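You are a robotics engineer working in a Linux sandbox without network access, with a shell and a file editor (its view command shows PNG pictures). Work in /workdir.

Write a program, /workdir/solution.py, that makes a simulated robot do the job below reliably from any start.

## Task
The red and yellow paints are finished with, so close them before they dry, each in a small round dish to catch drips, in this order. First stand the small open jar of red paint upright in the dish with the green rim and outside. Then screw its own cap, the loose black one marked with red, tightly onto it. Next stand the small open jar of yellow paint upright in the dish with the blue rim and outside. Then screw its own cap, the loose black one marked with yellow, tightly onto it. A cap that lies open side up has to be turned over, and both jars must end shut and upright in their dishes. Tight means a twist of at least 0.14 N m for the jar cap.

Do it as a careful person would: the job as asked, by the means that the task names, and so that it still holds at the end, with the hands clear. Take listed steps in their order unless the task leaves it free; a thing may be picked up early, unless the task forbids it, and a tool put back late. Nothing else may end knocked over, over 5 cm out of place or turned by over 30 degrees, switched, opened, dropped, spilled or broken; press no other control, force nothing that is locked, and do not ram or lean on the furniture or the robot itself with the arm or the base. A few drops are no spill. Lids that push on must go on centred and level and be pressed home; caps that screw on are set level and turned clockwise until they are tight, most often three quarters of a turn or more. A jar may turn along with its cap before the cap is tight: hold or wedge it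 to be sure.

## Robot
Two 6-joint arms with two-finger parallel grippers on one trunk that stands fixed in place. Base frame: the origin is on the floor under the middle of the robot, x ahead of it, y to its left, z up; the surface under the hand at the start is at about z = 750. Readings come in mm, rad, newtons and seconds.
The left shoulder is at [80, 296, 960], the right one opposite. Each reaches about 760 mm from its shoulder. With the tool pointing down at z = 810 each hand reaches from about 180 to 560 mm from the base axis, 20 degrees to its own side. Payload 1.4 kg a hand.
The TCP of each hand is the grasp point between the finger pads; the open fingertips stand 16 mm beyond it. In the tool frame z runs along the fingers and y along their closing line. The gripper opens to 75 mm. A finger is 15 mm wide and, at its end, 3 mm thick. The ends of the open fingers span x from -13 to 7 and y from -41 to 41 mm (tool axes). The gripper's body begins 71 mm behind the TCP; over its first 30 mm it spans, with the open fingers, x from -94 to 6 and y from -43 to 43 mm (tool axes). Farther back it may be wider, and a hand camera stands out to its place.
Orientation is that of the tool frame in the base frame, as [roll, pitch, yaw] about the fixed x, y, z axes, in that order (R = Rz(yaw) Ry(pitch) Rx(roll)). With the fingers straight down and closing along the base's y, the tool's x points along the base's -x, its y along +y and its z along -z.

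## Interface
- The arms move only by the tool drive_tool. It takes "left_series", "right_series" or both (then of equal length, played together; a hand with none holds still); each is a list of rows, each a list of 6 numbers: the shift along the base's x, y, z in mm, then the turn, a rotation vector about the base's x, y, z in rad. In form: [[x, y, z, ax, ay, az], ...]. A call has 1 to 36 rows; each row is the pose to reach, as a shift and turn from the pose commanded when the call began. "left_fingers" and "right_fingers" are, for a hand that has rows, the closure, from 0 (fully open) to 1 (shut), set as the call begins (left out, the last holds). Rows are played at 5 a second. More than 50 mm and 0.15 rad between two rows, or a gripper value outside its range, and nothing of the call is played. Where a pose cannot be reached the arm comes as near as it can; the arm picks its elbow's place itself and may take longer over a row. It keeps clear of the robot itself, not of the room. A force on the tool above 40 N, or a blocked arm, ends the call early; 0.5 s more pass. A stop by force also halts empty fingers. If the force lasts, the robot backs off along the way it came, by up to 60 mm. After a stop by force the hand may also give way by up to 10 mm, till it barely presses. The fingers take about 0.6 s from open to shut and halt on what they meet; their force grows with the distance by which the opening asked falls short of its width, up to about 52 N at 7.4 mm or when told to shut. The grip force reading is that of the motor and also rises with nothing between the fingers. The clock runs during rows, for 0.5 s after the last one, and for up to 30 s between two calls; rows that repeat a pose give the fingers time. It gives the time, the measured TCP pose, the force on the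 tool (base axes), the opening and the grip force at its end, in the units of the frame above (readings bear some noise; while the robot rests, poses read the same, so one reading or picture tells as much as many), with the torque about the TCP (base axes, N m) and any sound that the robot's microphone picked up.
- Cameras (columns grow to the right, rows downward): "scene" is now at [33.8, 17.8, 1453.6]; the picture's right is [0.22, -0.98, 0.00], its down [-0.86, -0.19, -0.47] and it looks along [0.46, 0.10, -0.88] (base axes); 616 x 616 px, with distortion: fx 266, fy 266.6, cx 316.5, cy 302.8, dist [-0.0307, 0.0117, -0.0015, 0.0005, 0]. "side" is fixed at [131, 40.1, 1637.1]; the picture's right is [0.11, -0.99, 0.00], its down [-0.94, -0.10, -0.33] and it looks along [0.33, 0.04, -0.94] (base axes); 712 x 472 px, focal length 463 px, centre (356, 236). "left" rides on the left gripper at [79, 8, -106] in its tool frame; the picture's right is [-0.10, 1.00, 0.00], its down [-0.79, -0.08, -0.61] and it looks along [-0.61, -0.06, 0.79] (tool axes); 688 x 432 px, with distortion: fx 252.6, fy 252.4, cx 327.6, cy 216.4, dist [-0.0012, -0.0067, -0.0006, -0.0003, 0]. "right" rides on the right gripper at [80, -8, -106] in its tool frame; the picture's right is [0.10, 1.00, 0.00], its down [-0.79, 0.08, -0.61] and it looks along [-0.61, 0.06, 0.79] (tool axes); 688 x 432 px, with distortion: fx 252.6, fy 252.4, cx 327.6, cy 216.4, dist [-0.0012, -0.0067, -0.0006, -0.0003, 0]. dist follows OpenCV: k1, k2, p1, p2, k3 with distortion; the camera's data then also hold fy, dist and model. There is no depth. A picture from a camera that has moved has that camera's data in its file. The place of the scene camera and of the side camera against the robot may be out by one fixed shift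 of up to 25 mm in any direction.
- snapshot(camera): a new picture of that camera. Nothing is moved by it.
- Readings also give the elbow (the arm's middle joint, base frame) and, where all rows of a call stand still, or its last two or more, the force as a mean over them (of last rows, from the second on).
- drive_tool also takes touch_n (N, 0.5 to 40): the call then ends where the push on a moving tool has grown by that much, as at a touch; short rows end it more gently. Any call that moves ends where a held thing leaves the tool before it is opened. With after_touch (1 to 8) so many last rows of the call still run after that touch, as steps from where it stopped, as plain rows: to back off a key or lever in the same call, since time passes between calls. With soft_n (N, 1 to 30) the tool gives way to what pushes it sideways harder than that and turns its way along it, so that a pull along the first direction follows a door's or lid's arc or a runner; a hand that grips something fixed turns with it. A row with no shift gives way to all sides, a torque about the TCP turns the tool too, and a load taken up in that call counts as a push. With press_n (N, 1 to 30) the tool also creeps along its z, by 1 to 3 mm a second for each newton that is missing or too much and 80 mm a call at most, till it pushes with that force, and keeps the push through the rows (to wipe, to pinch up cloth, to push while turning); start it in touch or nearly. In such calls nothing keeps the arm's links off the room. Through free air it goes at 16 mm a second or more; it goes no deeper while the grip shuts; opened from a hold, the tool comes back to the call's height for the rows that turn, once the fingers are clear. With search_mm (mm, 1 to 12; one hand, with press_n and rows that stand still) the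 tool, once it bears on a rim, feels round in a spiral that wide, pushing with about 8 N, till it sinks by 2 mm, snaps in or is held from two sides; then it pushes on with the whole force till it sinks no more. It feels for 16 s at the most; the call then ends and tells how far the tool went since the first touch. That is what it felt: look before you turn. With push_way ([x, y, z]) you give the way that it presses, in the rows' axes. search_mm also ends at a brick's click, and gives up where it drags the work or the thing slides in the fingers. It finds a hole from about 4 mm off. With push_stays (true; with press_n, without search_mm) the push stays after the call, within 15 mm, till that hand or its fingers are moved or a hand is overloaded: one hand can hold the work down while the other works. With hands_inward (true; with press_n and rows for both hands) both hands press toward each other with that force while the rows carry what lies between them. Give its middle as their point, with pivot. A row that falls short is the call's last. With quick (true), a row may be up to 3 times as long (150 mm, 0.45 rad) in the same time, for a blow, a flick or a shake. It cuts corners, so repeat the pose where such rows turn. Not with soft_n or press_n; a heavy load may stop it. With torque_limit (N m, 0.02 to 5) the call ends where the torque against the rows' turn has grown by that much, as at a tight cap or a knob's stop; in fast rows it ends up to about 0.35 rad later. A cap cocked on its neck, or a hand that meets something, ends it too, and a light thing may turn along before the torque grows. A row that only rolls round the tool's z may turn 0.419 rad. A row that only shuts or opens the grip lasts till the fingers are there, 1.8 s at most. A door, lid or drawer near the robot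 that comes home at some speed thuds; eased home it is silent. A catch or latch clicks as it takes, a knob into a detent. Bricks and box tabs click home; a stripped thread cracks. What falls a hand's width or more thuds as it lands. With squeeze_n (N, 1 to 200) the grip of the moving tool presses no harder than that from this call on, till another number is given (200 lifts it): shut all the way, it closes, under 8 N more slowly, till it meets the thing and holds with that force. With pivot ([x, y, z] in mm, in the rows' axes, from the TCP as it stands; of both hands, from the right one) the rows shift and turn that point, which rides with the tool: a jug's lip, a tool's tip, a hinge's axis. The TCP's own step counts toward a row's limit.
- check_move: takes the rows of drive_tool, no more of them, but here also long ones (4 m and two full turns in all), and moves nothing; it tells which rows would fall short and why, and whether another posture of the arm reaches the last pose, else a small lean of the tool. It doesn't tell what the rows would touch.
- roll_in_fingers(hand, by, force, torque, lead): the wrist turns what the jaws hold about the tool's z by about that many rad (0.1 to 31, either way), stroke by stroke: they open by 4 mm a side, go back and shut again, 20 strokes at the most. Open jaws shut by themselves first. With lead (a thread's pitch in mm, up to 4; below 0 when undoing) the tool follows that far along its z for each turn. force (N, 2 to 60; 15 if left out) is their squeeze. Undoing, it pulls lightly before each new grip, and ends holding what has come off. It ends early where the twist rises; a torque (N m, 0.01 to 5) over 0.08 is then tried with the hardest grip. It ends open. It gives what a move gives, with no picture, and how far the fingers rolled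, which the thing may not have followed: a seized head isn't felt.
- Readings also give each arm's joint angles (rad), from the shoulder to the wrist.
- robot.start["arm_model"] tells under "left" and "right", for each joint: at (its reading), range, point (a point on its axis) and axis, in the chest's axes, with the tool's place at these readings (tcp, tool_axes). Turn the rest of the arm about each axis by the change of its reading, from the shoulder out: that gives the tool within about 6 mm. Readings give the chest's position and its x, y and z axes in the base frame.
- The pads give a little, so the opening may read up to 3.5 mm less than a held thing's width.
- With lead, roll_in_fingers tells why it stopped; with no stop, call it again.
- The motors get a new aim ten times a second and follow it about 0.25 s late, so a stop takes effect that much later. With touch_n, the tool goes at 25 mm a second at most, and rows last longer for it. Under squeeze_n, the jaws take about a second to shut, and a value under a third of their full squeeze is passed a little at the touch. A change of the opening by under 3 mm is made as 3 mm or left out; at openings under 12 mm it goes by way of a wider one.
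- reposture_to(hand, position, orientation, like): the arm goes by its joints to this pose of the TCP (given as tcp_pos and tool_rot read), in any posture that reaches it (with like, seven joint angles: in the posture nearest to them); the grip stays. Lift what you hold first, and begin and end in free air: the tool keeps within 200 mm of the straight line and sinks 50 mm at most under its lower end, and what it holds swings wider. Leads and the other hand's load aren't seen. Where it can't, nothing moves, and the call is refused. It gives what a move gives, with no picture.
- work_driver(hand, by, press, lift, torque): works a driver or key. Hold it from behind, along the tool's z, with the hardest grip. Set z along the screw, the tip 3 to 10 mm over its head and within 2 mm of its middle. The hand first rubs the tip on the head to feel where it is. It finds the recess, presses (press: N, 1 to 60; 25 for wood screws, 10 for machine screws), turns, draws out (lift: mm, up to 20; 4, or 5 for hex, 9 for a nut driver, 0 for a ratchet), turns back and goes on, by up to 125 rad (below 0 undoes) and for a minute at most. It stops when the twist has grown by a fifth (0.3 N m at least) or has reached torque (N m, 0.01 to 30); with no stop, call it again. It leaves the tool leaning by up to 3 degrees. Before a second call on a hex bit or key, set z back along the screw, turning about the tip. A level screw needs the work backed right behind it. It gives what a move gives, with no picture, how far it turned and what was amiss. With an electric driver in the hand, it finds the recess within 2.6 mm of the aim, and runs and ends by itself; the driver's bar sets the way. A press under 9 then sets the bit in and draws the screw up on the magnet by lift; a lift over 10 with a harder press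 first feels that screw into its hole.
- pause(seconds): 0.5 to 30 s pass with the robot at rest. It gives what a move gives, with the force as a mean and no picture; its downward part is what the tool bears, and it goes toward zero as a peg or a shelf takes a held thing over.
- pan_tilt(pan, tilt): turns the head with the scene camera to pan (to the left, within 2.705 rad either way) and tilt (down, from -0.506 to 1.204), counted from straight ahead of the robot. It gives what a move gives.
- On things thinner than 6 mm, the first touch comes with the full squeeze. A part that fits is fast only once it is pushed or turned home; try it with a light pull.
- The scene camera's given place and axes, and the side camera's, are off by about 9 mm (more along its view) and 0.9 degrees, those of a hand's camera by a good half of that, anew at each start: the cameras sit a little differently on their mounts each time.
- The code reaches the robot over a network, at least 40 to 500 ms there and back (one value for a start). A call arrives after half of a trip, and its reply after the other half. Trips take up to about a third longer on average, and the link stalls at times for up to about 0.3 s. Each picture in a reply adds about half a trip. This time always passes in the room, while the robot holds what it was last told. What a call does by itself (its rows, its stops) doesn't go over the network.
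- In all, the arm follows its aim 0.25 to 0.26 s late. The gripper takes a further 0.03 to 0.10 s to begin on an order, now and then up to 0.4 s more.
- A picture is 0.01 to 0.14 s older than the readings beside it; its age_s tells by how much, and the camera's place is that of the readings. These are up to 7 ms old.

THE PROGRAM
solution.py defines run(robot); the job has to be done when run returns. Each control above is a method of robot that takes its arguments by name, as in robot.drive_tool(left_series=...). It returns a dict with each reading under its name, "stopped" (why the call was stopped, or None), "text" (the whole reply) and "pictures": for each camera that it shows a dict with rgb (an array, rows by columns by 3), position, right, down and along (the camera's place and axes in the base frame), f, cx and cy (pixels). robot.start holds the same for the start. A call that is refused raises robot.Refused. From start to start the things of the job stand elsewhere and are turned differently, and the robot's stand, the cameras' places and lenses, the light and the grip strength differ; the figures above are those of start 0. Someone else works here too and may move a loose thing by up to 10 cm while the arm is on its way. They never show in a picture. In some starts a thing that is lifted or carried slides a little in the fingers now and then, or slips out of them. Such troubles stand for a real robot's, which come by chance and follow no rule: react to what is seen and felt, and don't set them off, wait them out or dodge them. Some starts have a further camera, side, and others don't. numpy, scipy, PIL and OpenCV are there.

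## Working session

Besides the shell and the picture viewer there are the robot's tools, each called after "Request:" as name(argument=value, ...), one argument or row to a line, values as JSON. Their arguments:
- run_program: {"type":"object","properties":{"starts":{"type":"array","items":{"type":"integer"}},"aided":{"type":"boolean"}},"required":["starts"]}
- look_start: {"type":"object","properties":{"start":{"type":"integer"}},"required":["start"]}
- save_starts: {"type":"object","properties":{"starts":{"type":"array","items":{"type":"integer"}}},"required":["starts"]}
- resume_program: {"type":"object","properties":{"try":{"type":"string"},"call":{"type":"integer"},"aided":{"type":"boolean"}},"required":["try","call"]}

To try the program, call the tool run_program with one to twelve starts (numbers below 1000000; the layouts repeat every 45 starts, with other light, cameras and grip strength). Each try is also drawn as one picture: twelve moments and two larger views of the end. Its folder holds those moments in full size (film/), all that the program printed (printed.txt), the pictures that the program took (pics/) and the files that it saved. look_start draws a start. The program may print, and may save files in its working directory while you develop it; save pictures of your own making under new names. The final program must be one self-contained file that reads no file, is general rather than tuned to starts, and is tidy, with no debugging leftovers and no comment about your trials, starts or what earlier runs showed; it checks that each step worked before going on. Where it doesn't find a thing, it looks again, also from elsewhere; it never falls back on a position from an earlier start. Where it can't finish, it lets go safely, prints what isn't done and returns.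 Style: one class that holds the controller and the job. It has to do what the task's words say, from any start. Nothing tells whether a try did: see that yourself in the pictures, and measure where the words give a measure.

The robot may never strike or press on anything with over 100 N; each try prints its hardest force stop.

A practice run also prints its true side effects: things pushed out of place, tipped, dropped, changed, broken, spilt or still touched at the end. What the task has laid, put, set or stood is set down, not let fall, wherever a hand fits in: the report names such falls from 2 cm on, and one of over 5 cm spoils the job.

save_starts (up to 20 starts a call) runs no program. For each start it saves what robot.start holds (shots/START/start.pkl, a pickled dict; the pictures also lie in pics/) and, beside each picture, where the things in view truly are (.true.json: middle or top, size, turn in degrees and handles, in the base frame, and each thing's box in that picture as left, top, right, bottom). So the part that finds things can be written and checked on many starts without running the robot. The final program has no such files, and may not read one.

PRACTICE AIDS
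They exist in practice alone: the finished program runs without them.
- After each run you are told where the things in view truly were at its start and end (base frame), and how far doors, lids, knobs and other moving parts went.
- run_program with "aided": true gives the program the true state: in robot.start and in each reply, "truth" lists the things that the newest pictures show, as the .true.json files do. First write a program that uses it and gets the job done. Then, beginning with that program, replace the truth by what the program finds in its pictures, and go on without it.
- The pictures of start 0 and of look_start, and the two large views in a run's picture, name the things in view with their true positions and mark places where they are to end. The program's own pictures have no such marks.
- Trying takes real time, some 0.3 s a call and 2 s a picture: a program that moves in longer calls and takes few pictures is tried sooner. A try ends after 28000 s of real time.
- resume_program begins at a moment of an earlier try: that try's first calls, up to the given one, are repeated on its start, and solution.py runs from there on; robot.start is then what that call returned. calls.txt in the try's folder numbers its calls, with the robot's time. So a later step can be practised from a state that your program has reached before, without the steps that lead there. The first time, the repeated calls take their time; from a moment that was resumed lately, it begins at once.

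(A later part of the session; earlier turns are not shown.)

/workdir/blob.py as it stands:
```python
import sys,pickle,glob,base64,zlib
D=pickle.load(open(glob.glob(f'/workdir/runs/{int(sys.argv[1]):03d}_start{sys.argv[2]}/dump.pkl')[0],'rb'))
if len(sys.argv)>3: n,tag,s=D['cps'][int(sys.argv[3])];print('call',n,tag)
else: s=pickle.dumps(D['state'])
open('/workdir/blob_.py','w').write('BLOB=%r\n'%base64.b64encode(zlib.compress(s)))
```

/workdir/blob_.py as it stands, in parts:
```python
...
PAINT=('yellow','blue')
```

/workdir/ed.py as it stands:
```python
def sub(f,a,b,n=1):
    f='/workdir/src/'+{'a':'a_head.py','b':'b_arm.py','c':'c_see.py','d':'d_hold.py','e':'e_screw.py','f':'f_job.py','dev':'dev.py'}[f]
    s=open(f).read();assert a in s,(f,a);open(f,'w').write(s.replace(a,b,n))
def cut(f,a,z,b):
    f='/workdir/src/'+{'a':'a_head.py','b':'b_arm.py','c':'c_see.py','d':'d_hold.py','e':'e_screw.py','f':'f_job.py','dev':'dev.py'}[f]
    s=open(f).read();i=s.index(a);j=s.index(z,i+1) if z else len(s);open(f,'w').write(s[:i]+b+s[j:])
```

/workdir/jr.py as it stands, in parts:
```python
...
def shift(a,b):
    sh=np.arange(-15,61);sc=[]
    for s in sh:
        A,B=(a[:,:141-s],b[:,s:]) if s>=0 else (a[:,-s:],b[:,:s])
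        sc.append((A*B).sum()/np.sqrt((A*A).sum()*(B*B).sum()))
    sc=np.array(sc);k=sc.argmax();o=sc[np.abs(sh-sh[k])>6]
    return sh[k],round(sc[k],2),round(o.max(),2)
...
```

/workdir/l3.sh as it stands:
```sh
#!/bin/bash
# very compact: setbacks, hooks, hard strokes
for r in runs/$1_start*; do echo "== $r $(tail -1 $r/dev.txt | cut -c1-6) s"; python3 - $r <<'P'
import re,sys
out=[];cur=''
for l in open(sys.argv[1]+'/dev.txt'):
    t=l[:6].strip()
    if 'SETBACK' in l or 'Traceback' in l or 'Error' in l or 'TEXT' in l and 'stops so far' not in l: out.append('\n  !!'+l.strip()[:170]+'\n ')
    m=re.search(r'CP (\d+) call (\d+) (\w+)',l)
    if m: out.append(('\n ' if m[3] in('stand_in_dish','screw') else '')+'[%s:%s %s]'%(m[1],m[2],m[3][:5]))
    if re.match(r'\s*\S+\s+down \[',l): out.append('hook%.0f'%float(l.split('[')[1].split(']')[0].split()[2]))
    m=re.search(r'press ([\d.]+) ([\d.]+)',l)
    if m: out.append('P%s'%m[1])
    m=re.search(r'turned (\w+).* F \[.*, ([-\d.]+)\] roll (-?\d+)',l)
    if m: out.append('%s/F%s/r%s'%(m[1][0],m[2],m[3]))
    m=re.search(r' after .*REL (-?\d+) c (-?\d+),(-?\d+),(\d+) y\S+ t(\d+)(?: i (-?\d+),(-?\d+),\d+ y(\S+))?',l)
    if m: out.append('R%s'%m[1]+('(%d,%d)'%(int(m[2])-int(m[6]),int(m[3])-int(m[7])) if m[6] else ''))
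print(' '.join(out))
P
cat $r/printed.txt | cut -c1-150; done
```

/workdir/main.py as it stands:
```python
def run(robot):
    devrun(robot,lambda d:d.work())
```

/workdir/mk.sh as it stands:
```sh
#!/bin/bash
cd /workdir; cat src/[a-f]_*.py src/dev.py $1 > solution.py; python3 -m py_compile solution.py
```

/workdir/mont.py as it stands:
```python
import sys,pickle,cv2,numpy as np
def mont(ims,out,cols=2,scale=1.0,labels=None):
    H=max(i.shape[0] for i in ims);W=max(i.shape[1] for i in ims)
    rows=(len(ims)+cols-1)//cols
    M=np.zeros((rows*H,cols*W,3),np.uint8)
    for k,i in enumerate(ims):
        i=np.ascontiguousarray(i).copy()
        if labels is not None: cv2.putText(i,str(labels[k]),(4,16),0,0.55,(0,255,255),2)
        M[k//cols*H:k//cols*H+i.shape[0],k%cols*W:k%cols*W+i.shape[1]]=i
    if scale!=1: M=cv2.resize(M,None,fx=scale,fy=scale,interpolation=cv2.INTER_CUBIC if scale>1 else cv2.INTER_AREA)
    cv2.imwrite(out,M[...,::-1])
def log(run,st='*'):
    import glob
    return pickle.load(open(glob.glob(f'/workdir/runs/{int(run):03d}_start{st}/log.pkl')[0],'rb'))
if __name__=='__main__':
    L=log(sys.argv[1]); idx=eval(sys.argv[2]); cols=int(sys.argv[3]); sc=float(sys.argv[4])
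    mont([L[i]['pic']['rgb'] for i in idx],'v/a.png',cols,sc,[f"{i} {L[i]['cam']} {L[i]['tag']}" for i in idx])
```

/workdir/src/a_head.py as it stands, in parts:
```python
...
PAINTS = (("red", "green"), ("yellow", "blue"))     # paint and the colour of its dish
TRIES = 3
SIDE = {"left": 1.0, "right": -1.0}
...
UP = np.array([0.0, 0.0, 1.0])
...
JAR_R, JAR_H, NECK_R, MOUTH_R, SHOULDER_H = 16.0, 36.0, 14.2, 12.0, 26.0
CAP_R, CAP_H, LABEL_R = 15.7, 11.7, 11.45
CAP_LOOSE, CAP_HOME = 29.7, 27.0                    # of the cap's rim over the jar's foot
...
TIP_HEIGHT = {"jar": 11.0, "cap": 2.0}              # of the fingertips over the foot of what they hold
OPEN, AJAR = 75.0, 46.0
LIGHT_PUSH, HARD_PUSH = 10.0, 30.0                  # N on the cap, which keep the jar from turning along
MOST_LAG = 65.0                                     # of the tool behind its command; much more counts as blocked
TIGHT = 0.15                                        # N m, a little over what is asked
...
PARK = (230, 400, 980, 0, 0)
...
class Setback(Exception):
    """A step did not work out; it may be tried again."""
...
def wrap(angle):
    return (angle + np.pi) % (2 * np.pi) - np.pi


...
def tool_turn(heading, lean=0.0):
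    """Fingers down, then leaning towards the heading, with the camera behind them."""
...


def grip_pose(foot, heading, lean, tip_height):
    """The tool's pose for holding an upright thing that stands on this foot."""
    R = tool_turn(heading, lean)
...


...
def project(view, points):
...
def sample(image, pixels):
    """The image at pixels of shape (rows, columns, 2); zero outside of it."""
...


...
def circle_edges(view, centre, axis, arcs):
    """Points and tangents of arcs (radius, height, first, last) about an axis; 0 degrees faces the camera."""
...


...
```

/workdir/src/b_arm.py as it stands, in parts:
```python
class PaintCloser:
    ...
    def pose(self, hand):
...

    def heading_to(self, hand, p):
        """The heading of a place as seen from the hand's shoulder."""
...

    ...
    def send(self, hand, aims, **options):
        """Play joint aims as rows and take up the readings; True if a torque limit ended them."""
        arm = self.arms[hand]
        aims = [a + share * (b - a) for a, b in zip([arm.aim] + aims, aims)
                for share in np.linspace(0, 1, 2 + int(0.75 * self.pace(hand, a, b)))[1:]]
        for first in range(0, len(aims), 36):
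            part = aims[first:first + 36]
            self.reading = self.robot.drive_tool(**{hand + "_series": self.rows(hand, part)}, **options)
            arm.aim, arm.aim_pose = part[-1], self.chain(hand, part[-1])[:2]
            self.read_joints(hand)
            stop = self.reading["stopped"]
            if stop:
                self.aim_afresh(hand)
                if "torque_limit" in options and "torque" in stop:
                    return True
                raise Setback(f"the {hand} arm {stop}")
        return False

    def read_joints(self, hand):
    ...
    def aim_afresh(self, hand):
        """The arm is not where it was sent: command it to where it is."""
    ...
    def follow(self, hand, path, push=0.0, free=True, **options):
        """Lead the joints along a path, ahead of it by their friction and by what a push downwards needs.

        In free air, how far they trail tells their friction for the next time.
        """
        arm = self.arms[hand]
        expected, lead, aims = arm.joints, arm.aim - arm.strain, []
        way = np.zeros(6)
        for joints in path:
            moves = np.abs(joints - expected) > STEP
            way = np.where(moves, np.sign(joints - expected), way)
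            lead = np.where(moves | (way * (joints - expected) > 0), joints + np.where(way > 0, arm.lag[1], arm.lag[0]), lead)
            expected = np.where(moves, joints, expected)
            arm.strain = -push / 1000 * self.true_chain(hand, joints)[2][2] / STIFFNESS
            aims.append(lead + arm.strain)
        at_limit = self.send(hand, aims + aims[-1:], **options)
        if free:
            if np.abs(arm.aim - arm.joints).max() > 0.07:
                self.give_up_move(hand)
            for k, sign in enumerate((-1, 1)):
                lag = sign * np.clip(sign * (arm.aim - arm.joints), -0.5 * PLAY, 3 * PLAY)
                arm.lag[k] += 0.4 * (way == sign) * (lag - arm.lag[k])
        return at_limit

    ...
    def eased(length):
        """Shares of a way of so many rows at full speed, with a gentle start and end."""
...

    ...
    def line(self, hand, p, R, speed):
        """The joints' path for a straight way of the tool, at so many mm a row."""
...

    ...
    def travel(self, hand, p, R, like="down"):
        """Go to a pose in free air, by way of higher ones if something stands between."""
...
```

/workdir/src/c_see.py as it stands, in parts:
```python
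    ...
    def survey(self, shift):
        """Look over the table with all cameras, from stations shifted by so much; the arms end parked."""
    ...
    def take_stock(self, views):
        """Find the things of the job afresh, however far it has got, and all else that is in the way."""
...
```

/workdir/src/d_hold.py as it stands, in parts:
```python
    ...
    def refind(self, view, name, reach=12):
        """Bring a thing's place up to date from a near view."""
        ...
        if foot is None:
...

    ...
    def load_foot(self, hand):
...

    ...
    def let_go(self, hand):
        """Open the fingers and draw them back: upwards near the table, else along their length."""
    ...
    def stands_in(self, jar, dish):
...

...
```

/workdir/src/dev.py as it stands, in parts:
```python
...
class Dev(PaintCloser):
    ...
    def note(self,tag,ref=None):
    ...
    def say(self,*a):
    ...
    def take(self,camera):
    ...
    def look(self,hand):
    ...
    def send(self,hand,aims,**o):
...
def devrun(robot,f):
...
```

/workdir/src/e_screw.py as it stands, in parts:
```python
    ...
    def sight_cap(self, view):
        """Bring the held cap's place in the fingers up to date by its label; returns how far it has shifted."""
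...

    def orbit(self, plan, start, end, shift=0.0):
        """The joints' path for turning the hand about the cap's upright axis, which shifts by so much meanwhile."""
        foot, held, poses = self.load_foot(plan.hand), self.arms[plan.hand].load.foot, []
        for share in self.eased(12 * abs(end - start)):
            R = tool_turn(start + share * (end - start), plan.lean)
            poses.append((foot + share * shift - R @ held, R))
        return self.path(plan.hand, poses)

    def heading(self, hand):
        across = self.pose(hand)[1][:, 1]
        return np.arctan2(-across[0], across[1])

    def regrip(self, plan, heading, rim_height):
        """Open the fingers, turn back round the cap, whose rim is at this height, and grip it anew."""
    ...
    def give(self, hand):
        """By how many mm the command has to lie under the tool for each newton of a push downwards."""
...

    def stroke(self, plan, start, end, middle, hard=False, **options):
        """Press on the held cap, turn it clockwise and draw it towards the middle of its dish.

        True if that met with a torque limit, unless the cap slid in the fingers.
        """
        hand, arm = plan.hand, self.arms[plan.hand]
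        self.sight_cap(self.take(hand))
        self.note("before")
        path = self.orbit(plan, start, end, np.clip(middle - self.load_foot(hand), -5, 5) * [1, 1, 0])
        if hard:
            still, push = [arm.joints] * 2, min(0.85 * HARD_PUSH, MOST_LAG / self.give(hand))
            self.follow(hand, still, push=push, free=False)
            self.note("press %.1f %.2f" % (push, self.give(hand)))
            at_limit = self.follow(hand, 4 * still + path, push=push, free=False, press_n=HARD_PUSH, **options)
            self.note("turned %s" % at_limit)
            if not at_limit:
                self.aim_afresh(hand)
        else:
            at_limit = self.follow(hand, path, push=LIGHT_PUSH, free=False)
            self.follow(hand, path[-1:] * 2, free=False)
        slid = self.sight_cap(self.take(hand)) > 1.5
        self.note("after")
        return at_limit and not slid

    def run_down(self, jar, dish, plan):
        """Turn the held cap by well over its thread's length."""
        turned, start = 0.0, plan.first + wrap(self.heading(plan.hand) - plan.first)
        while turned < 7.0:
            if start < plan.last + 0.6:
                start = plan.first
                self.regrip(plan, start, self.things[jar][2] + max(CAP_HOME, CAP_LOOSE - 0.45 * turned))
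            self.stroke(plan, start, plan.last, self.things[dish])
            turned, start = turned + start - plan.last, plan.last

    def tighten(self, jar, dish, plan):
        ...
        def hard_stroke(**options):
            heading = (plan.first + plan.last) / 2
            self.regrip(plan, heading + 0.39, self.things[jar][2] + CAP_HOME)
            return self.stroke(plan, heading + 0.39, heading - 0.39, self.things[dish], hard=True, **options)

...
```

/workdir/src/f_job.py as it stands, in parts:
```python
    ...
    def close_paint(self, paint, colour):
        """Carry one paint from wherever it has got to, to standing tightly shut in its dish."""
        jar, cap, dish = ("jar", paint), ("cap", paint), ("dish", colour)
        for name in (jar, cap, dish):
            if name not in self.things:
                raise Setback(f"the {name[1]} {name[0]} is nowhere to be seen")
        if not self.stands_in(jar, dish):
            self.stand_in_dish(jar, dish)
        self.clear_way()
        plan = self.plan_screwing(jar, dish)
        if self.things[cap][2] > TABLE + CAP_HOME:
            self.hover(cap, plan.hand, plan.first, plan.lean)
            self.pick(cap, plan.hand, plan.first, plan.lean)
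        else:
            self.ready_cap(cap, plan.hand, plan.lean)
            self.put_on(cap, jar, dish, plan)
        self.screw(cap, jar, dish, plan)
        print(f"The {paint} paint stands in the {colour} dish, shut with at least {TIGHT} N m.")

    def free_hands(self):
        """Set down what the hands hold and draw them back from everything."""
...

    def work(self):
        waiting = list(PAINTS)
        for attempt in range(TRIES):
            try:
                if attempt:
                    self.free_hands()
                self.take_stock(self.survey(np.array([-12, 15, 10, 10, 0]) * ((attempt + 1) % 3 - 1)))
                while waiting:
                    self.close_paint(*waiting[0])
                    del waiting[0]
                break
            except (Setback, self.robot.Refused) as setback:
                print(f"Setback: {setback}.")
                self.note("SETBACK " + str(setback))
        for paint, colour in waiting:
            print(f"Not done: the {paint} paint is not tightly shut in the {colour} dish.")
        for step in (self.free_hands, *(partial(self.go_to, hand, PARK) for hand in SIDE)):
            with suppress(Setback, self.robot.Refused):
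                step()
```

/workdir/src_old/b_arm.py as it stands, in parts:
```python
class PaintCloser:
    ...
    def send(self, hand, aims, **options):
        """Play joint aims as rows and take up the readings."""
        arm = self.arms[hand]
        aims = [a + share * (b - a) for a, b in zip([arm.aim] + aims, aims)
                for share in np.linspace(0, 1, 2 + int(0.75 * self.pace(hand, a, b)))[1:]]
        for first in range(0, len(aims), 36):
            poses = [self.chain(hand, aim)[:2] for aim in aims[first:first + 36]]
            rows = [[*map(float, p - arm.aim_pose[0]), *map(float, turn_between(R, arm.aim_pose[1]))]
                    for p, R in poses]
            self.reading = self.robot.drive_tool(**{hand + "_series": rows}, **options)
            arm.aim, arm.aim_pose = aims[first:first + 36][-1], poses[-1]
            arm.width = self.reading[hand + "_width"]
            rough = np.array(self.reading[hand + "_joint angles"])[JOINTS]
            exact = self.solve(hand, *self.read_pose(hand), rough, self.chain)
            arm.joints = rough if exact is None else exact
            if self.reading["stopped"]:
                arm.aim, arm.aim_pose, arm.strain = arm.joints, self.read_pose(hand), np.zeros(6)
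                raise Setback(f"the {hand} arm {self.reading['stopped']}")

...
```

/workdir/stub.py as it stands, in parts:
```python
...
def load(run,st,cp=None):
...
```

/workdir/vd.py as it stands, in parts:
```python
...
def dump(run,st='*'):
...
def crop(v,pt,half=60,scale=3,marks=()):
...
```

```bash
cd /workdir && cat > x.py <<'EOF'
from ed import *
cut('e','    def orbit(self','    def heading(self','''    def orbit(self, plan, start, end):
        """The joints' path for turning the hand about the cap's upright axis."""
        foot, held = self.load_foot(plan.hand), self.arms[plan.hand].load.foot
        turns = [tool_turn(start + share * (end - start), plan.lean) for share in self.eased(12 * abs(end - start))]
        return self.path(plan.hand, [(foot - R @ held, R) for R in turns])

''')
cut('e','    def stroke(self','    def run_down(self','''    def stroke(self, plan, start, end, dish, hard=False, **options):
        """Draw the jar by its cap to the middle of its dish, press on the cap and turn it clockwise.

        True if that met with a torque limit, unless the cap slid in the fingers.
        """
        hand, arm = plan.hand, self.arms[plan.hand]
        self.sight_cap(self.take(hand))
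        self.note("before")
        to_middle, (p, R) = (self.things[dish] - self.load_foot(hand)) * [1, 1, 0], self.pose(hand)
        if np.linalg.norm(to_middle) > 4:
            self.follow(hand, self.line(hand, p + np.clip(to_middle, -10, 10), R, 4), free=False)
        path = self.orbit(plan, start, end)
        if hard:
            still, push = [arm.joints] * 2, min(0.85 * HARD_PUSH, MOST_LAG / self.give(hand))
            self.follow(hand, still, push=push, free=False)
            self.note("press %.1f %.2f" % (push, self.give(hand)))
            at_limit = self.follow(hand, 4 * still + path, push=push, free=False, press_n=HARD_PUSH, **options)
            self.note("turned %s" % at_limit)
            if not at_limit:
                self.aim_afresh(hand)
        else:
            at_limit = self.follow(hand, path, push=LIGHT_PUSH, free=False)
            self.follow(hand, [arm.joints] * 2, free=False)
        slid = self.sight_cap(self.take(hand)) > 1.5
        self.note("after")
        return at_limit and not slid

''')
sub('e','plan.last, self.things[dish])','plan.last, dish)')
sub('e','heading - 0.39, self.things[dish], hard','heading - 0.39, dish, hard')
EOF
./py x.py
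cat > t22.py <<'EOF'
def run(robot):
    def f(d):
        jar,cap,dish=('jar',PAINT[0]),('cap',PAINT[0]),('dish',PAINT[1])
        hand=[h for h in SIDE if d.arms[h].load][0];arm=d.arms[hand]
        mid=d.heading_to(hand,d.things[jar])
        plan=SimpleNamespace(hand=hand,lean=0.0,first=mid+1.3,last=mid-1.3)
        d.regrip(plan,mid-1.2,d.things[jar][2]+CAP_HOME)
        d.stroke(plan,mid-1.2,mid-.4,dish,hard=True)
        d.stroke(plan,mid-.4,mid+1.2,dish)
        for lim in (.08,.1,.08,.1,.1,None,.1,.12,.1,.12,.1,.08):
            d.say('TEXT limit',lim)
            d.regrip(plan,mid+.39,d.things[jar][2]+CAP_HOME)
            d.stroke(plan,mid+.39,mid-.39,dish,hard=True,**({'torque_limit':lim} if lim else {}))
        d.let_go(hand)
    devrun(robot,f)
EOF
./mk.sh "blob_.py t22.py"
```

```text
(no output)
```

Request:
resume_program(
  try="046_start1",
  call=627,
  aided=true,
)

```text
start 1: the program ran to its end; ended at 1060 s after 177 calls; force stops 0; side effects: none; picture: runs/050_start1/film.png
truly, at the start (base frame, mm): 
truly, at the end (base frame, mm): paint jar middle [400.0, 124.0, 776.0], turned 50.0 degrees; mixing dish middle [406.0, 112.0, 765.0], turned 49.0 degrees; paint jar middle [329.0, -141.0, 776.0], turned -130.0 degrees; mixing dish middle [331.0, -142.0, 765.0], turned -134.0 degrees; jar cap middle [329.0, -141.0, 791.0], turned -7.0 degrees; jar cap middle [569.0, -126.0, 783.0], turned -55.0 degrees; paint jar middle [569.0, -126.0, 768.0], turned -55.0 degrees; jar cap middle [400.0, 124.0, 791.0], turned 60.0 degrees; jar cap middle [622.0, -144.0, 783.0], turned 147.0 degrees; paint jar middle [622.0, -144.0, 768.0], turned 147.0 degrees; paint jar middle [619.0, -66.0, 768.0], turned -91.0 degrees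; letter worksheet middle [637.0, -141.0, 750.0], its own corners [[532.0, 7.0, 750.0], [532.0, -290.0, 750.0], [742.0, -290.0, 750.0], [742.0, 7.0, 750.0]], 100% lying open; jar cap middle [613.0, 44.0, 756.0], turned 30.0 degrees; round brush middle [601.0, -363.0, 760.0], turned 0.0 degrees; paint jar middle [689.0, -64.0, 768.0], turned -90.0 degrees; fine brush middle [601.0, -385.0, 759.0], turned 0.0 degrees
```

```bash
cd /workdir && ./l3.sh 050 | tr -d '\n' | sed 's/!!/\n/g'; python3 blob.py 40 1 0; echo "PAINT=('red','green')" >> blob_.py; ./mk.sh "blob_.py t22.py"
```

```text
== runs/050_start1 1054.2 sP25.5 F/F30.5/r-9 R177(1,1) R-95(0,1)   
787.3 TEXT limit 0.08  P25.5 T/F-0.2/r0 R-135(-8,-2)   
810.8 TEXT limit 0.1  P25.5 T/F0.9/r1 R-174(-8,-4)   
834.4 TEXT limit 0.08  P25.5 T/F0.0/r0 R-174(-5,-5)   
851.0 TEXT limit 0.1  P25.5 T/F0.3/r2 R-173(-3,-5)   
865.1 TEXT limit 0.1  P25.5 T/F1.1/r0 R147(-5,-6)   
885.5 TEXT limit None  P25.5 F/F30.5/r24 R124(2,0)   
908.2 TEXT limit 0.1  P25.5 F/F30.8/r13 R124(-3,3)   
931.9 TEXT limit 0.12  P25.5 F/F30.8/r12 R124(-2,0)   
955.8 TEXT limit 0.1  P25.5 F/F31.9/r17 R123(-1,1)   
979.1 TEXT limit 0.12  P25.5 F/F31.4/r13 R124(-1,2)   
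1006.6 TEXT limit 0.1  P25.5 F/F32.3/r14 R123(-2,4)   
1030.9 TEXT limit 0.08  P25.5 F/F30.5/r17 R123(-2,1)call 43 down
```

Request:
resume_program(
  try="040_start1",
  call=184,
  aided=true,
)

```text
start 1: the program ran to its end; ended at 645 s after 167 calls; force stops 0; side effects: none; picture: runs/051_start1/film.png
truly, at the start (base frame, mm): 
truly, at the end (base frame, mm): paint jar middle [394.0, 117.0, 776.0], turned -143.0 degrees; mixing dish middle [406.0, 112.0, 765.0], turned 47.0 degrees; paint jar middle [653.0, -65.0, 768.0], turned -90.0 degrees; mixing dish middle [331.0, -142.0, 765.0], turned -130.0 degrees; jar cap middle [394.0, 117.0, 791.0], turned 91.0 degrees; crayon middle [580.0, 157.0, 754.0], turned 2.0 degrees; crayon middle [586.0, 133.0, 754.0], turned -2.0 degrees; crayon middle [586.0, 181.0, 754.0], turned -4.0 degrees; crayon middle [580.0, 205.0, 754.0], turned 3.0 degrees; number block middle [549.0, 280.0, 767.0], turned -93.0 degrees; jar cap middle [613.0, 44.0, 756.0], turned 30.0 degrees; number block middle [545.0, 342.0, 767.0], turned -78.0 degrees; letter block middle [610.0, 286.0, 767.0], turned -86.0 degrees; jar cap middle [660.0, 56.0, 756.0], turned -40.0 degrees; paint jar middle [620.0, -65.0, 768.0], turned -90.0 degrees; jar cap middle [569.0, -126.0, 783.0], turned -55.0 degrees
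```

```bash
cd /workdir && ./l3.sh 051 | tr -d '\n' | sed 's/!!/\n/g'
```

```text
== runs/051_start1  639.7 sP21.2 F/F31.1/r9 R-65(-3,2) R24(-3,2)   
400.8 TEXT limit 0.08  P21.7 T/F0.0/r0 R22(-11,6)   
418.3 TEXT limit 0.1  P21.7 F/F29.9/r-16 R-21(-4,2)   
444.1 TEXT limit 0.08  P21.8 F/F30.0/r-13 R-64(-3,2)   
462.4 TEXT limit 0.1  P21.7 F/F29.7/r-16 R-106(-2,4)   
480.6 TEXT limit 0.1  P21.5 F/F29.9/r-22 R-127(-1,4)   
498.9 TEXT limit None  P21.5 F/F29.9/r-23 R-126(-1,2)   
521.3 TEXT limit 0.1  P21.5 F/F29.8/r-26 R-126(-3,3)   
539.4 TEXT limit 0.12  P21.6 F/F31.0/r-23 R-127(-3,3)   
559.5 TEXT limit 0.1  P21.7 F/F31.3/r-22 R-126(-2,4)   
580.8 TEXT limit 0.12  P21.6 F/F29.3/r-21 R-126(-4,5)   
600.8 TEXT limit 0.1  P21.6 F/F29.1/r-25 R-126(-1,1)   
621.3 TEXT limit 0.08  P21.6 T/F0.3/r0 R-126(-11,5)
```

```bash
cd /workdir && cat vd.py | head -40; grep -n "before\|after" runs/051_start1/dev.txt | sed 's/.*\(before\|after\).* \(v[0-9]* REL -*[0-9]*\).*\(j .*\)/\1 \2 \3/' | head -20
```

```text
import sys,os,pickle,glob,time
sys.path.insert(0,'/workdir')
_c=os.getcwd();os.chdir('/tmp')
from solution import *
os.chdir(_c)
from mont import mont
from kin import load
def dump(run,st='*'):
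    D=pickle.load(open(glob.glob(f'/workdir/runs/{int(run):03d}_start{st}/dump.pkl')[0],'rb'))
    V=[]
    for d in D['views']:
        v=SimpleNamespace(**d);v.rgb=cv2.imdecode(v.rgb,1).astype(np.float32);v.free=np.unpackbits(v.free)[:v.rgb.shape[0]*v.rgb.shape[1]].reshape(v.rgb.shape[:2]).astype(np.float32);V.append(v)
    c=PaintCloser.__new__(PaintCloser);vars(c).update(D['state']);c.V=V;c.trk=D['trk']
    return c
def u8(a): return np.clip(a,0,255).astype(np.uint8)
def orthoview(v,xs=(150,850),ys=(-480,480),step=1.0,z=TABLE):
    g=table_grid(step,xs,ys)+(z-TABLE)*UP
    return u8(sample(v.rgb,project(v,g)))[::-1,::-1].copy()
def crop(v,pt,half=60,scale=3,marks=()):
    c=project(v,np.array(pt,float)) if len(pt)==3 else np.array(pt,float)
    M=np.float32([[scale,0,-(c[0]-half)*scale],[0,scale,-(c[1]-half)*scale]])
    im=cv2.warpAffine(u8(v.rgb),M,(int(2*half*scale),)*2,flags=cv2.INTER_CUBIC)
    for P,col in marks:
        for q in project(v,P): cv2.circle(im,tuple(np.round((M@np.r_[q,1])*16).astype(int).tolist()),12,col,-1,cv2.LINE_AA,4)
    return im[::-1,::-1] if v.camera in SIDE else im
if __name__=='__main__':
    c=dump(sys.argv[1],sys.argv[2]);idx=list(eval(sys.argv[3]));cols=int(sys.argv[4]);sc=float(sys.argv[5])
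    mont([u8(c.V[i].rgb)[::-1,::-1] if c.V[i].camera in SIDE else u8(c.V[i].rgb) for i in idx],'/workdir/v/a.png',cols,sc,[f"{i} {c.V[i].camera} {c.V[i].tag}" for i in idx])
before v1 REL -106 j 402,114,776 y144 t0
after v2 REL -65 j 404,114,776 y148 t1
before v3 REL -65 j 404,114,776 y148 t1
after v4 REL 24 j 403,114,776 y152 t0
before v6 REL 23 j 404,114,776 y152 t0
after v7 REL 22 j 394,118,776 y152 t2
before v9 REL 22 j 394,118,776 y152 t0
after v10 REL -21 j 402,114,776 y151 t1
before v12 REL -21 j 403,114,776 y151 t0
after v13 REL -64 j 403,114,776 y149 t0
before v15 REL -65 j 404,115,777 y150 t0
after v16 REL -106 j 404,115,776 y147 t0
before v18 REL -107 j 407,115,777 y148 t1
after v19 REL -127 j 405,116,776 y124 t0
before v21 REL -126 j 406,116,777 y123 t0
after v22 REL -126 j 405,114,776 y80 t0
before v24 REL -126 j 405,113,776 y80 t0
after v25 REL -126 j 402,115,776 y36 t0
before v27 REL -126 j 403,115,776 y36 t0
after v28 REL -127 j 403,115,776 y-7 t0
```

```bash
cd /workdir && cat > x.py <<'EOF'
from vd import *
c=dump(51,1);ims=[];idx=[9,10,12,13,21,22,24,25]
for i in idx:
    v=c.V[i];own=SimpleNamespace(**{**vars(v),'p':v.mount[0],'R':v.mount[1]})
    ims.append(crop(own,v.load.foot,50,3))
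mont(ims,'/workdir/v/a.png',4,1,[str(i) for i in idx])
EOF
./py x.py
```

```text
(no output)
```

View /workdir/v/a.png

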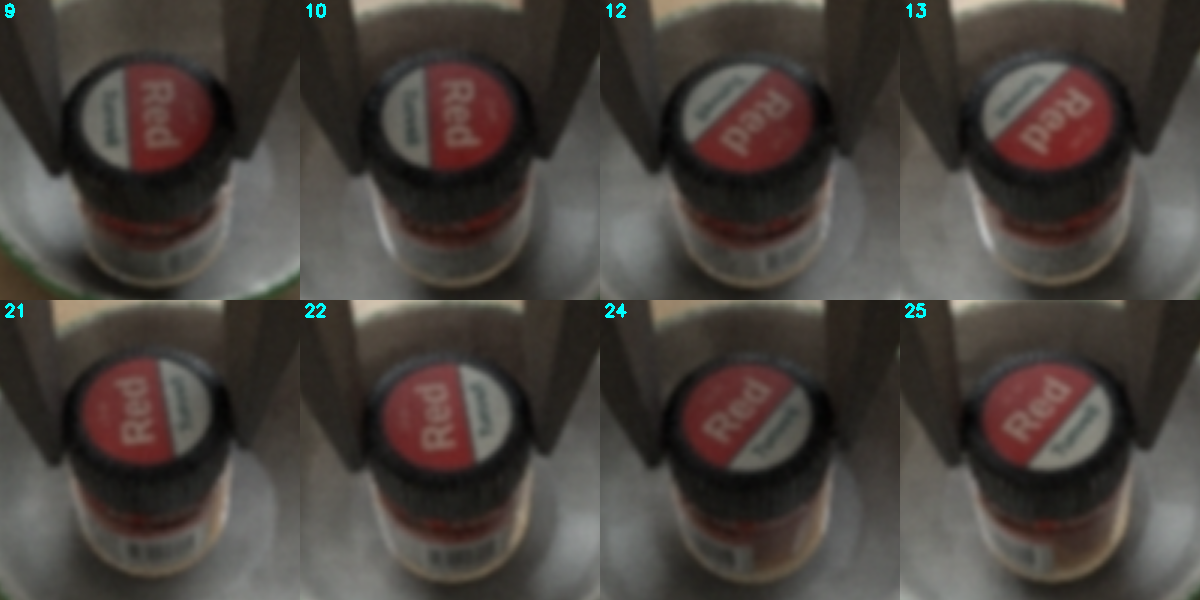

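```bash
cd /workdir && cat > js.py <<'EOF'
from vd import *
import re
def side(v):
    own=SimpleNamespace(**{**vars(v),'p':v.mount[0],'R':v.mount[1]});load=v.load
    foot=load.foot-CAP_HOME*load.axis
    pts=circle_edges(own,foot,load.axis,[(JAR_R,h,a,a+108) for h in HS for a in (-54,)])[0]
    s=np.log(sample(own.rgb,project(own,foot+pts).reshape(len(HS),-1,2))+8)
    return s
HS=range(4,19,2)
def hp(s): return s-ndimage.gaussian_filter1d(s,SG,axis=1,mode='nearest')
if __name__=='__main__':
  out=[]
  for run,st in ((45,1),(45,2),(45,3),(45,8),(50,1),(51,1)):
    c=dump(run,st);L=open(glob.glob(f'runs/{run:03d}_start{st}/dev.txt')[0]).read().split('\n')
    A=None;hard=False
    for l in L:
        if ' press ' in l: hard=True
        if 'turned True' in l: hard=False
        m=re.search(r'(before|after) .* v(\d+) REL (-?\d+).* j \S+ y(-?\d+)',l)
        if 'CP ' in l: A=None
        if not m: continue
        i,y=int(m[2]),int(m[4])
        if m[1]=='before': B=(i,y);hard=False
        else:
            if hard and A is not None:
                out.append((run,st,i,(B[1]-y+180)%360-180,side(c.V[A[0]]),side(c.V[B[0]]),side(c.V[i]),A[2]))
            A=(i,y,hard)
  pickle.dump(out,open('sides.pkl','wb'))
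EOF
./py js.py; cat > x.py <<'EOF'
import pickle,numpy as np
from scipy import ndimage
out=pickle.load(open('sides.pkl','rb'))
for SG in (2,4):
  def hp(s): return s-ndimage.gaussian_filter1d(s,SG,axis=1,mode='nearest')
  rows=[]
  for run,st,i,dy,A,B,C,h in out:
    a,b,c=hp(A),hp(B),hp(C)
    cb,ca=np.sqrt(((c-b)**2).mean()),np.sqrt(((c-a)**2).mean())
    rows.append((dy,cb/ca,run,st,i,h))
  print(SG)
  print(' along',' '.join('%.2f'%r[1] for r in rows if r[0]>35 and r[5]))
  print(' along, first',' '.join('%.2f'%r[1] for r in rows if r[0]>35 and not r[5]))
  print(' part',' '.join('%d:%.2f'%r[:2] for r in rows if 8<r[0]<=35))
  print(' still',' '.join('%d:%.2f'%r[:2] for r in rows if r[0]<=8))
EOF
./py x.py
```

```text
2
 along 0.97 2.83 1.96 3.28 2.05 2.49 2.97 2.08 3.10 2.03 1.74 2.27 2.17 0.93 2.52 3.01 1.98 0.87 2.46 1.90 2.60 1.81 2.22 2.47 2.41 2.25 2.54 0.82 0.59 0.72 1.18 1.19 0.52 0.61 0.81 0.75 0.78 0.70 0.70 0.95 0.93 0.64 0.91 0.86 1.20 0.85 0.75 1.18 0.92 0.86 0.58 2.52 2.69 2.17 1.96 2.90 2.33 0.75 0.83 1.08 2.43 2.63 1.46
 along, first 0.93 0.97 0.96 0.86 0.96 0.76 0.58 0.64 1.07 1.10
 part 30:0.98 24:0.89 32:0.82 25:0.85 24:0.93 19:2.10 24:1.05
 still 1:1.02 2:2.98 3:2.12
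4
 along 1.11 4.05 2.94 3.93 2.81 3.53 4.27 2.43 4.06 2.87 2.56 3.19 3.01 0.99 2.64 3.54 2.10 0.94 2.58 2.27 3.12 2.49 3.17 3.23 2.92 2.92 3.65 1.03 0.77 0.79 1.60 1.45 0.69 0.74 1.00 1.11 1.02 0.92 0.78 1.45 1.38 0.86 1.03 1.37 1.65 1.09 0.89 1.44 1.27 1.10 0.76 3.59 3.88 3.30 2.83 4.51 3.24 1.03 1.00 1.18 3.09 3.27 1.72
 along, first 1.11 0.89 0.89 0.93 1.06 0.68 0.77 0.84 1.27 1.13
 part 30:0.93 24:0.79 32:0.75 25:0.88 24:1.14 19:2.50 24:1.15
 still 1:1.04 2:4.82 3:2.92
```

```bash
cd /workdir && cat > x.py <<'EOF'
from vd import *
ims=[];lab=[]
for run,st,idx in ((45,2,None),(45,3,None),(45,8,None),(50,1,None)):
    c=dump(run,st)
    import re
    L=open(glob.glob(f'runs/{run:03d}_start{st}/dev.txt')[0]).read().split('\n')
    ii=[int(m[2]) for m in (re.search(r'(before|after) .* v(\d+) REL',l) for l in L) if m]
    ii=ii[10:16] if st!=1 else ii[16:22]
    for i in ii:
        v=c.V[i];own=SimpleNamespace(**{**vars(v),'p':v.mount[0],'R':v.mount[1]});load=v.load
        foot=load.foot-CAP_HOME*load.axis
        pts=foot+circle_edges(own,foot,load.axis,[(JAR_R,h,-54,54) for h in (4,18)])[0]
        ims.append(crop(own,v.load.foot-8*load.axis,36,2.7,[(pts[::3],(0,255,255))]));lab.append(f'{st}:{i}')
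mont(ims,'/workdir/v/a.png',6,1,lab)
EOF
./py x.py
```

```text
(no output)
```

View /workdir/v/a.png

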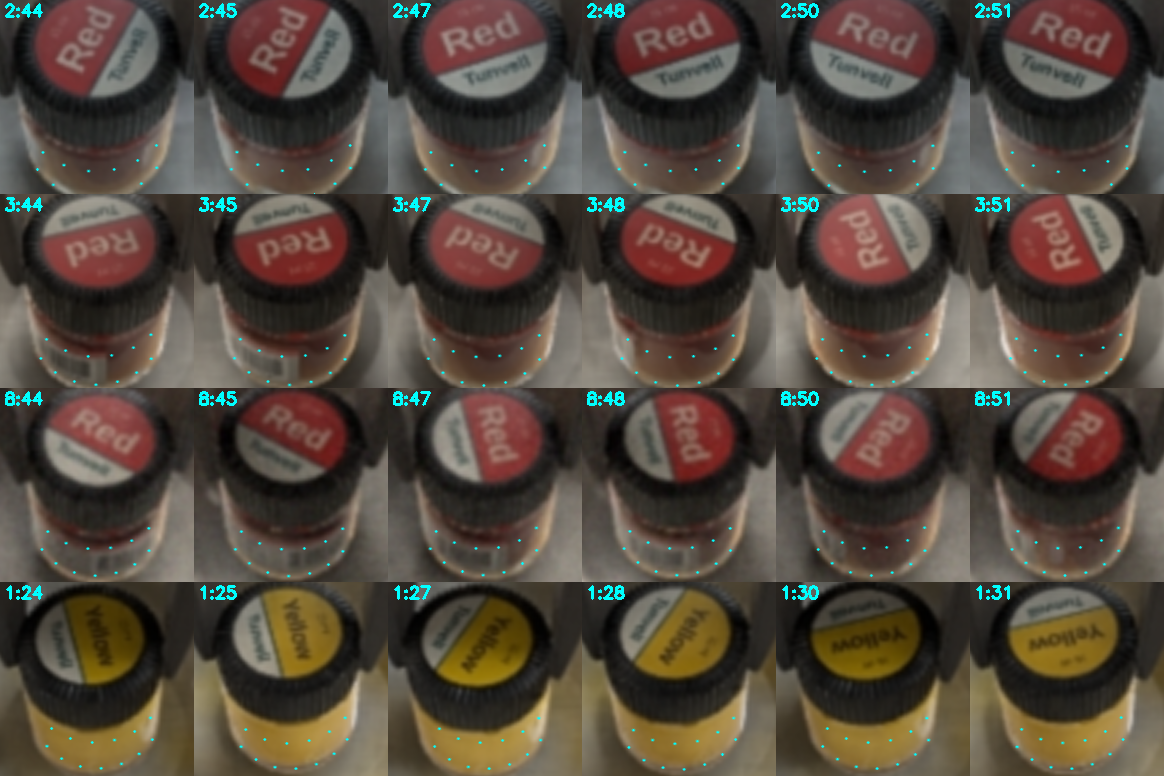

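```bash
cd /workdir && cat > js.py <<'EOF'
from vd import *
import re
def side(v):
    own=SimpleNamespace(**{**vars(v),'p':v.mount[0],'R':v.mount[1]});load=v.load
    foot=load.foot-CAP_HOME*load.axis
    pts=circle_edges(own,foot,load.axis,[(JAR_R,h,-60,60) for h in HS])[0]
    return np.log(sample(own.rgb,project(own,foot+pts).reshape(len(HS),-1,2))+8)
HS=range(2,21,2)
out=[]
for run,st in ((45,1),(45,2),(45,3),(45,8),(50,1),(51,1),(47,1),(41,1)):
    c=dump(run,st)
    S=[]
    for i,v in enumerate(c.V):
        if getattr(v,'load',None) is None or v.load.name[0]!='cap' or v.width>35 or not v.truth: continue
        R=v.R@v.mount[1].T;p=v.p-R@v.mount[0];f=p+R@v.load.foot
        o={t['name'][-3:]:t for t in v.truth if t['centre'] is not None and np.linalg.norm(np.array(t['centre'])[:2]-f[:2])<35}
        if 'jar' in o and 'cap' in o and abs(o['cap']['centre'][2]-o['jar']['centre'][2]-15)<1.5 and o['jar']['tilt']<3:
            S.append((i,v.camera,np.degrees(np.arctan2(-R[0,1],R[1,1])),o['jar']['yaw'],side(v)))
    for a in range(len(S)):
        for b in range(a+1,min(a+5,len(S))):
            if S[a][1]==S[b][1] and abs(S[a][2]-S[b][2])<6: out.append((run,st,S[b][0],abs((S[a][3]-S[b][3]+180)%360-180),S[a][4],S[b][4],b-a))
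pickle.dump(out,open('sides.pkl','wb'))
EOF
./py js.py; cat > x.py <<'EOF'
import pickle,numpy as np
from scipy import ndimage
out=pickle.load(open('sides.pkl','rb'))
def prof(s,rows): 
    p=s[rows].mean(0);return p
for rows in (slice(1,7),):
  R=[]
  for run,st,i,dy,A,C,k in out:
    a,c=prof(A,rows),prof(C,rows)
    best=9
    for sh in np.arange(-2,2.1,.25):
        d=(ndimage.shift(a,(sh,0),order=1,mode='nearest')-c)[3:-3]
        d=d-d.mean(0)
        best=min(best,np.sqrt((d**2).mean()))
    R.append((dy,best,run,st,k))
  print('still',' '.join('%d'%(1000*r[1]) for r in R if r[0]<7))
  for key in sorted({r[2:4] for r in R}): print(key,' '.join('%d'%(1000*r[1]) for r in R if r[2:4]==key and 35<r[0]<55 and r[4]==2))
EOF
./py x.py
```

```text
still 80 16 37 29 3 31 32 36 29 13 35 34 33 36 40 29 20 13 22 20 21 23 26 32 25 7 39 28 39 30 17 23 20 38 15 23 77 23 30 29 16 24 25 19 18 5 12 15 12 13 14 9 10 12 14 10 30 17 9 12 15 10 27 30 24 29 10 45 42 28 24 31 37 46 21 44 32 34 33 33 42 50 12 51 53 52 23 74 84 66 12 60 60 55 29 12 25 86 99 95 19 31 28 25 23 27 45 48 10 49 48 54 53 51 59 46 13 11 14 26 19 15 28 54 20 29 59 110 16 48 92 85 46 78 70 68 39 47 45 23 27 15
(41, 1) 
(45, 1) 86 68 14 18 18 19 15 17 19 12 17 19 15 11 17 10 17 25 24 12 31 22 12 13 13
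(45, 2) 53 16 16 9 16 61 51 75 81 92 53 15 18 18 16 19 31 26 21 19 17 20 13 16 18 15 13
(45, 3) 72 102 92 115 95 29 36 54 66 82 104 94 101 70 72 58 59 76 72 99 84 107 91
(45, 8) 48 55 42 72 63 96 73 58 50 53 45 70 60 74 66 84 55 60 42 59 35 75 74
(47, 1) 
(50, 1) 19 20 13 14 17 17 23 10 8 12 21
(51, 1) 71 75 82 96 58 20 16 24 15 82 49 113
```

```bash
cd /workdir && cat > x.py <<'EOF'
from ed import *
cut('e','    def stroke(self',None,'''    def stroke(self, plan, start, end, dish, hard=False):
        """Draw the jar by its cap to the middle of its dish, press on the cap and turn it clockwise.

        Returns the push; none if the cap slid in the fingers, which might then have turned the jar itself.
        """
        hand, arm = plan.hand, self.arms[plan.hand]
        self.sight_cap(self.take(hand))
        self.note("before")
        to_middle, (p, R) = (self.things[dish] - self.load_foot(hand)) * [1, 1, 0], self.pose(hand)
        if np.linalg.norm(to_middle) > 4:
            self.follow(hand, self.line(hand, p + np.clip(to_middle, -10, 10), R, 4), free=False)
        path, still = self.orbit(plan, start, end), [arm.joints] * 2
        push = min(0.85 * HARD_PUSH if hard else LIGHT_PUSH, MOST_LAG / self.give(hand))
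        self.follow(hand, still, push=push, free=False)
        self.note("press %.1f %.2f" % (push, self.give(hand)))
        if hard:
            self.follow(hand, 4 * still + path, push=push, free=False, press_n=HARD_PUSH)
        else:
            self.follow(hand, path, push=push, free=False)
        felt = self.reading[hand + "_contact_force"][2]
        self.note("turned %s" % hard)
        self.aim_afresh(hand)
        slid = self.sight_cap(self.take(hand)) > 1.5
        self.note("after")
        return 0.0 if slid else felt

    def run_down(self, jar, dish, plan):
        """Turn the held cap by well over its thread's length."""
        turned, start = 0.0, plan.first + wrap(self.heading(plan.hand) - plan.first)
        for _ in range(20):
            if start < plan.last + 0.6:
                start = plan.first
                self.regrip(plan, start, self.things[jar][2] + max(CAP_HOME, CAP_LOOSE - 0.45 * turned))
            if self.stroke(plan, start, plan.last, dish) > 0.6 * LIGHT_PUSH:
                turned += start - plan.last
            if turned > 7.0:
                return
            start = plan.last
        raise Setback(f"the {jar[1]} cap does not let itself be turned")

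    def tighten(self, jar, dish, plan):
        """Turn on under a push so hard that the jar only turns along at more than the twist that is asked."""
        heading, firm = (plan.first + plan.last) / 2, 0
        for _ in range(7):
            self.regrip(plan, heading + 0.39, self.things[jar][2] + CAP_HOME)
            firm += FOOTHOLD * self.stroke(plan, heading + 0.39, heading - 0.39, dish, hard=True) > TIGHT
            if firm == 3:
                return
        raise Setback(f"the {jar[1]} cap does not get tight")

    def check_shut(self, cap, jar, dish, plan):
        """See from two sides that the jar stands in its dish with the cap all the way down."""
        feet, slopes = [], []
        for heading in (plan.last, plan.first):
            p, R = grip_pose(self.things[cap] + 45 * UP, heading, plan.lean, TIP_HEIGHT["cap"])
            self.travel(plan.hand, p, R)
            view = self.look(plan.hand)
            feet.append(self.refind(view, cap))
            way = feet[-1] + CAP_H / 2 * UP - view.p
            slopes.append(way / way[2])
            self.refind(view, dish)
        spread = slopes[0] - slopes[1]
        raised = (feet[1] - feet[0]) @ spread / (spread @ spread)
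        self.note("TEXT raised %.2f %.2f" % (raised, np.linalg.norm(spread)))
        self.things[jar] = self.things[cap] - CAP_HOME * UP
        if not self.stands_in(jar, dish):
            raise Setback(f"the {jar[1]} jar does not stand in its dish")
        if raised > max(11.8, 1.5 / np.linalg.norm(spread)):
            raise Setback(f"the {cap[1]} cap is not all the way down")

    def screw(self, cap, jar, dish, plan):
        """Turn the cap, which the hand holds on the jar, till it is tight."""
        try:
            self.run_down(jar, dish, plan)
            self.tighten(jar, dish, plan)
        finally:
            self.things[jar][:2] = self.load_foot(plan.hand)[:2]
            self.things[cap] = self.things[jar] + CAP_HOME * UP
            self.let_go(plan.hand)
        self.check_shut(cap, jar, dish, plan)
''')
cut('a','LIGHT_PUSH, HARD_PUSH','HOVER =','''TIGHT = 0.14                                        # N m
FOOTHOLD = 0.005                                    # N m that a jar's foot holds in its dish for each N, at least
LIGHT_PUSH, HARD_PUSH = 15.0, 30.0                  # N on the cap, which keep the jar from turning along
MOST_LAG = 65.0                                     # of the tool behind its command; much more counts as blocked
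''')
sub('b','''"""Play joint aims as rows and take up the readings; True if a torque limit ended them."""''','''"""Play joint aims as rows and take up the readings."""''')
sub('b','''                if "torque_limit" in options and "torque" in stop:
                    return True
''','')
sub('b','''                raise Setback(f"the {hand} arm {stop}")
        return False
''','''                raise Setback(f"the {hand} arm {stop}")
''')
sub('b','at_limit = self.send(','self.send(')
sub('b','''        return at_limit
''','')
cut('f','    def work(self)',None,'''    def work(self):
        setbacks, in_doubt = 0, True
        for paint, colour in PAINTS:
            for _ in range(TRIES):
                try:
                    if in_doubt:
                        self.free_hands()
                        self.take_stock(self.survey(np.array([-12, 15, 10, 10, 0]) * ((setbacks + 1) % 3 - 1)))
                    self.close_paint(paint, colour)
                except (Setback, self.robot.Refused) as setback:
                    print(f"Setback: {setback}.")
                    self.note("SETBACK " + str(setback))
                    setbacks, in_doubt = setbacks + 1, True
                else:
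                    print(f"The {paint} paint stands tightly shut in the {colour} dish.")
                    in_doubt = False
                    break
            else:
                print(f"Not done: the {paint} paint is not known to be tightly shut in the {colour} dish.")
        for step in (self.free_hands, *(partial(self.go_to, hand, PARK) for hand in SIDE)):
            with suppress(Setback, self.robot.Refused):
                step()
''')
sub('f','''        print(f"The {paint} paint stands in the {colour} dish, shut with at least {TIGHT} N m.")
''','')
EOF
./py x.py; ./mk.sh main.py; sed -i "s/if m: out.append('P%s'%m\[1\])/pass/" l3.sh
```

```text
(no output)
```

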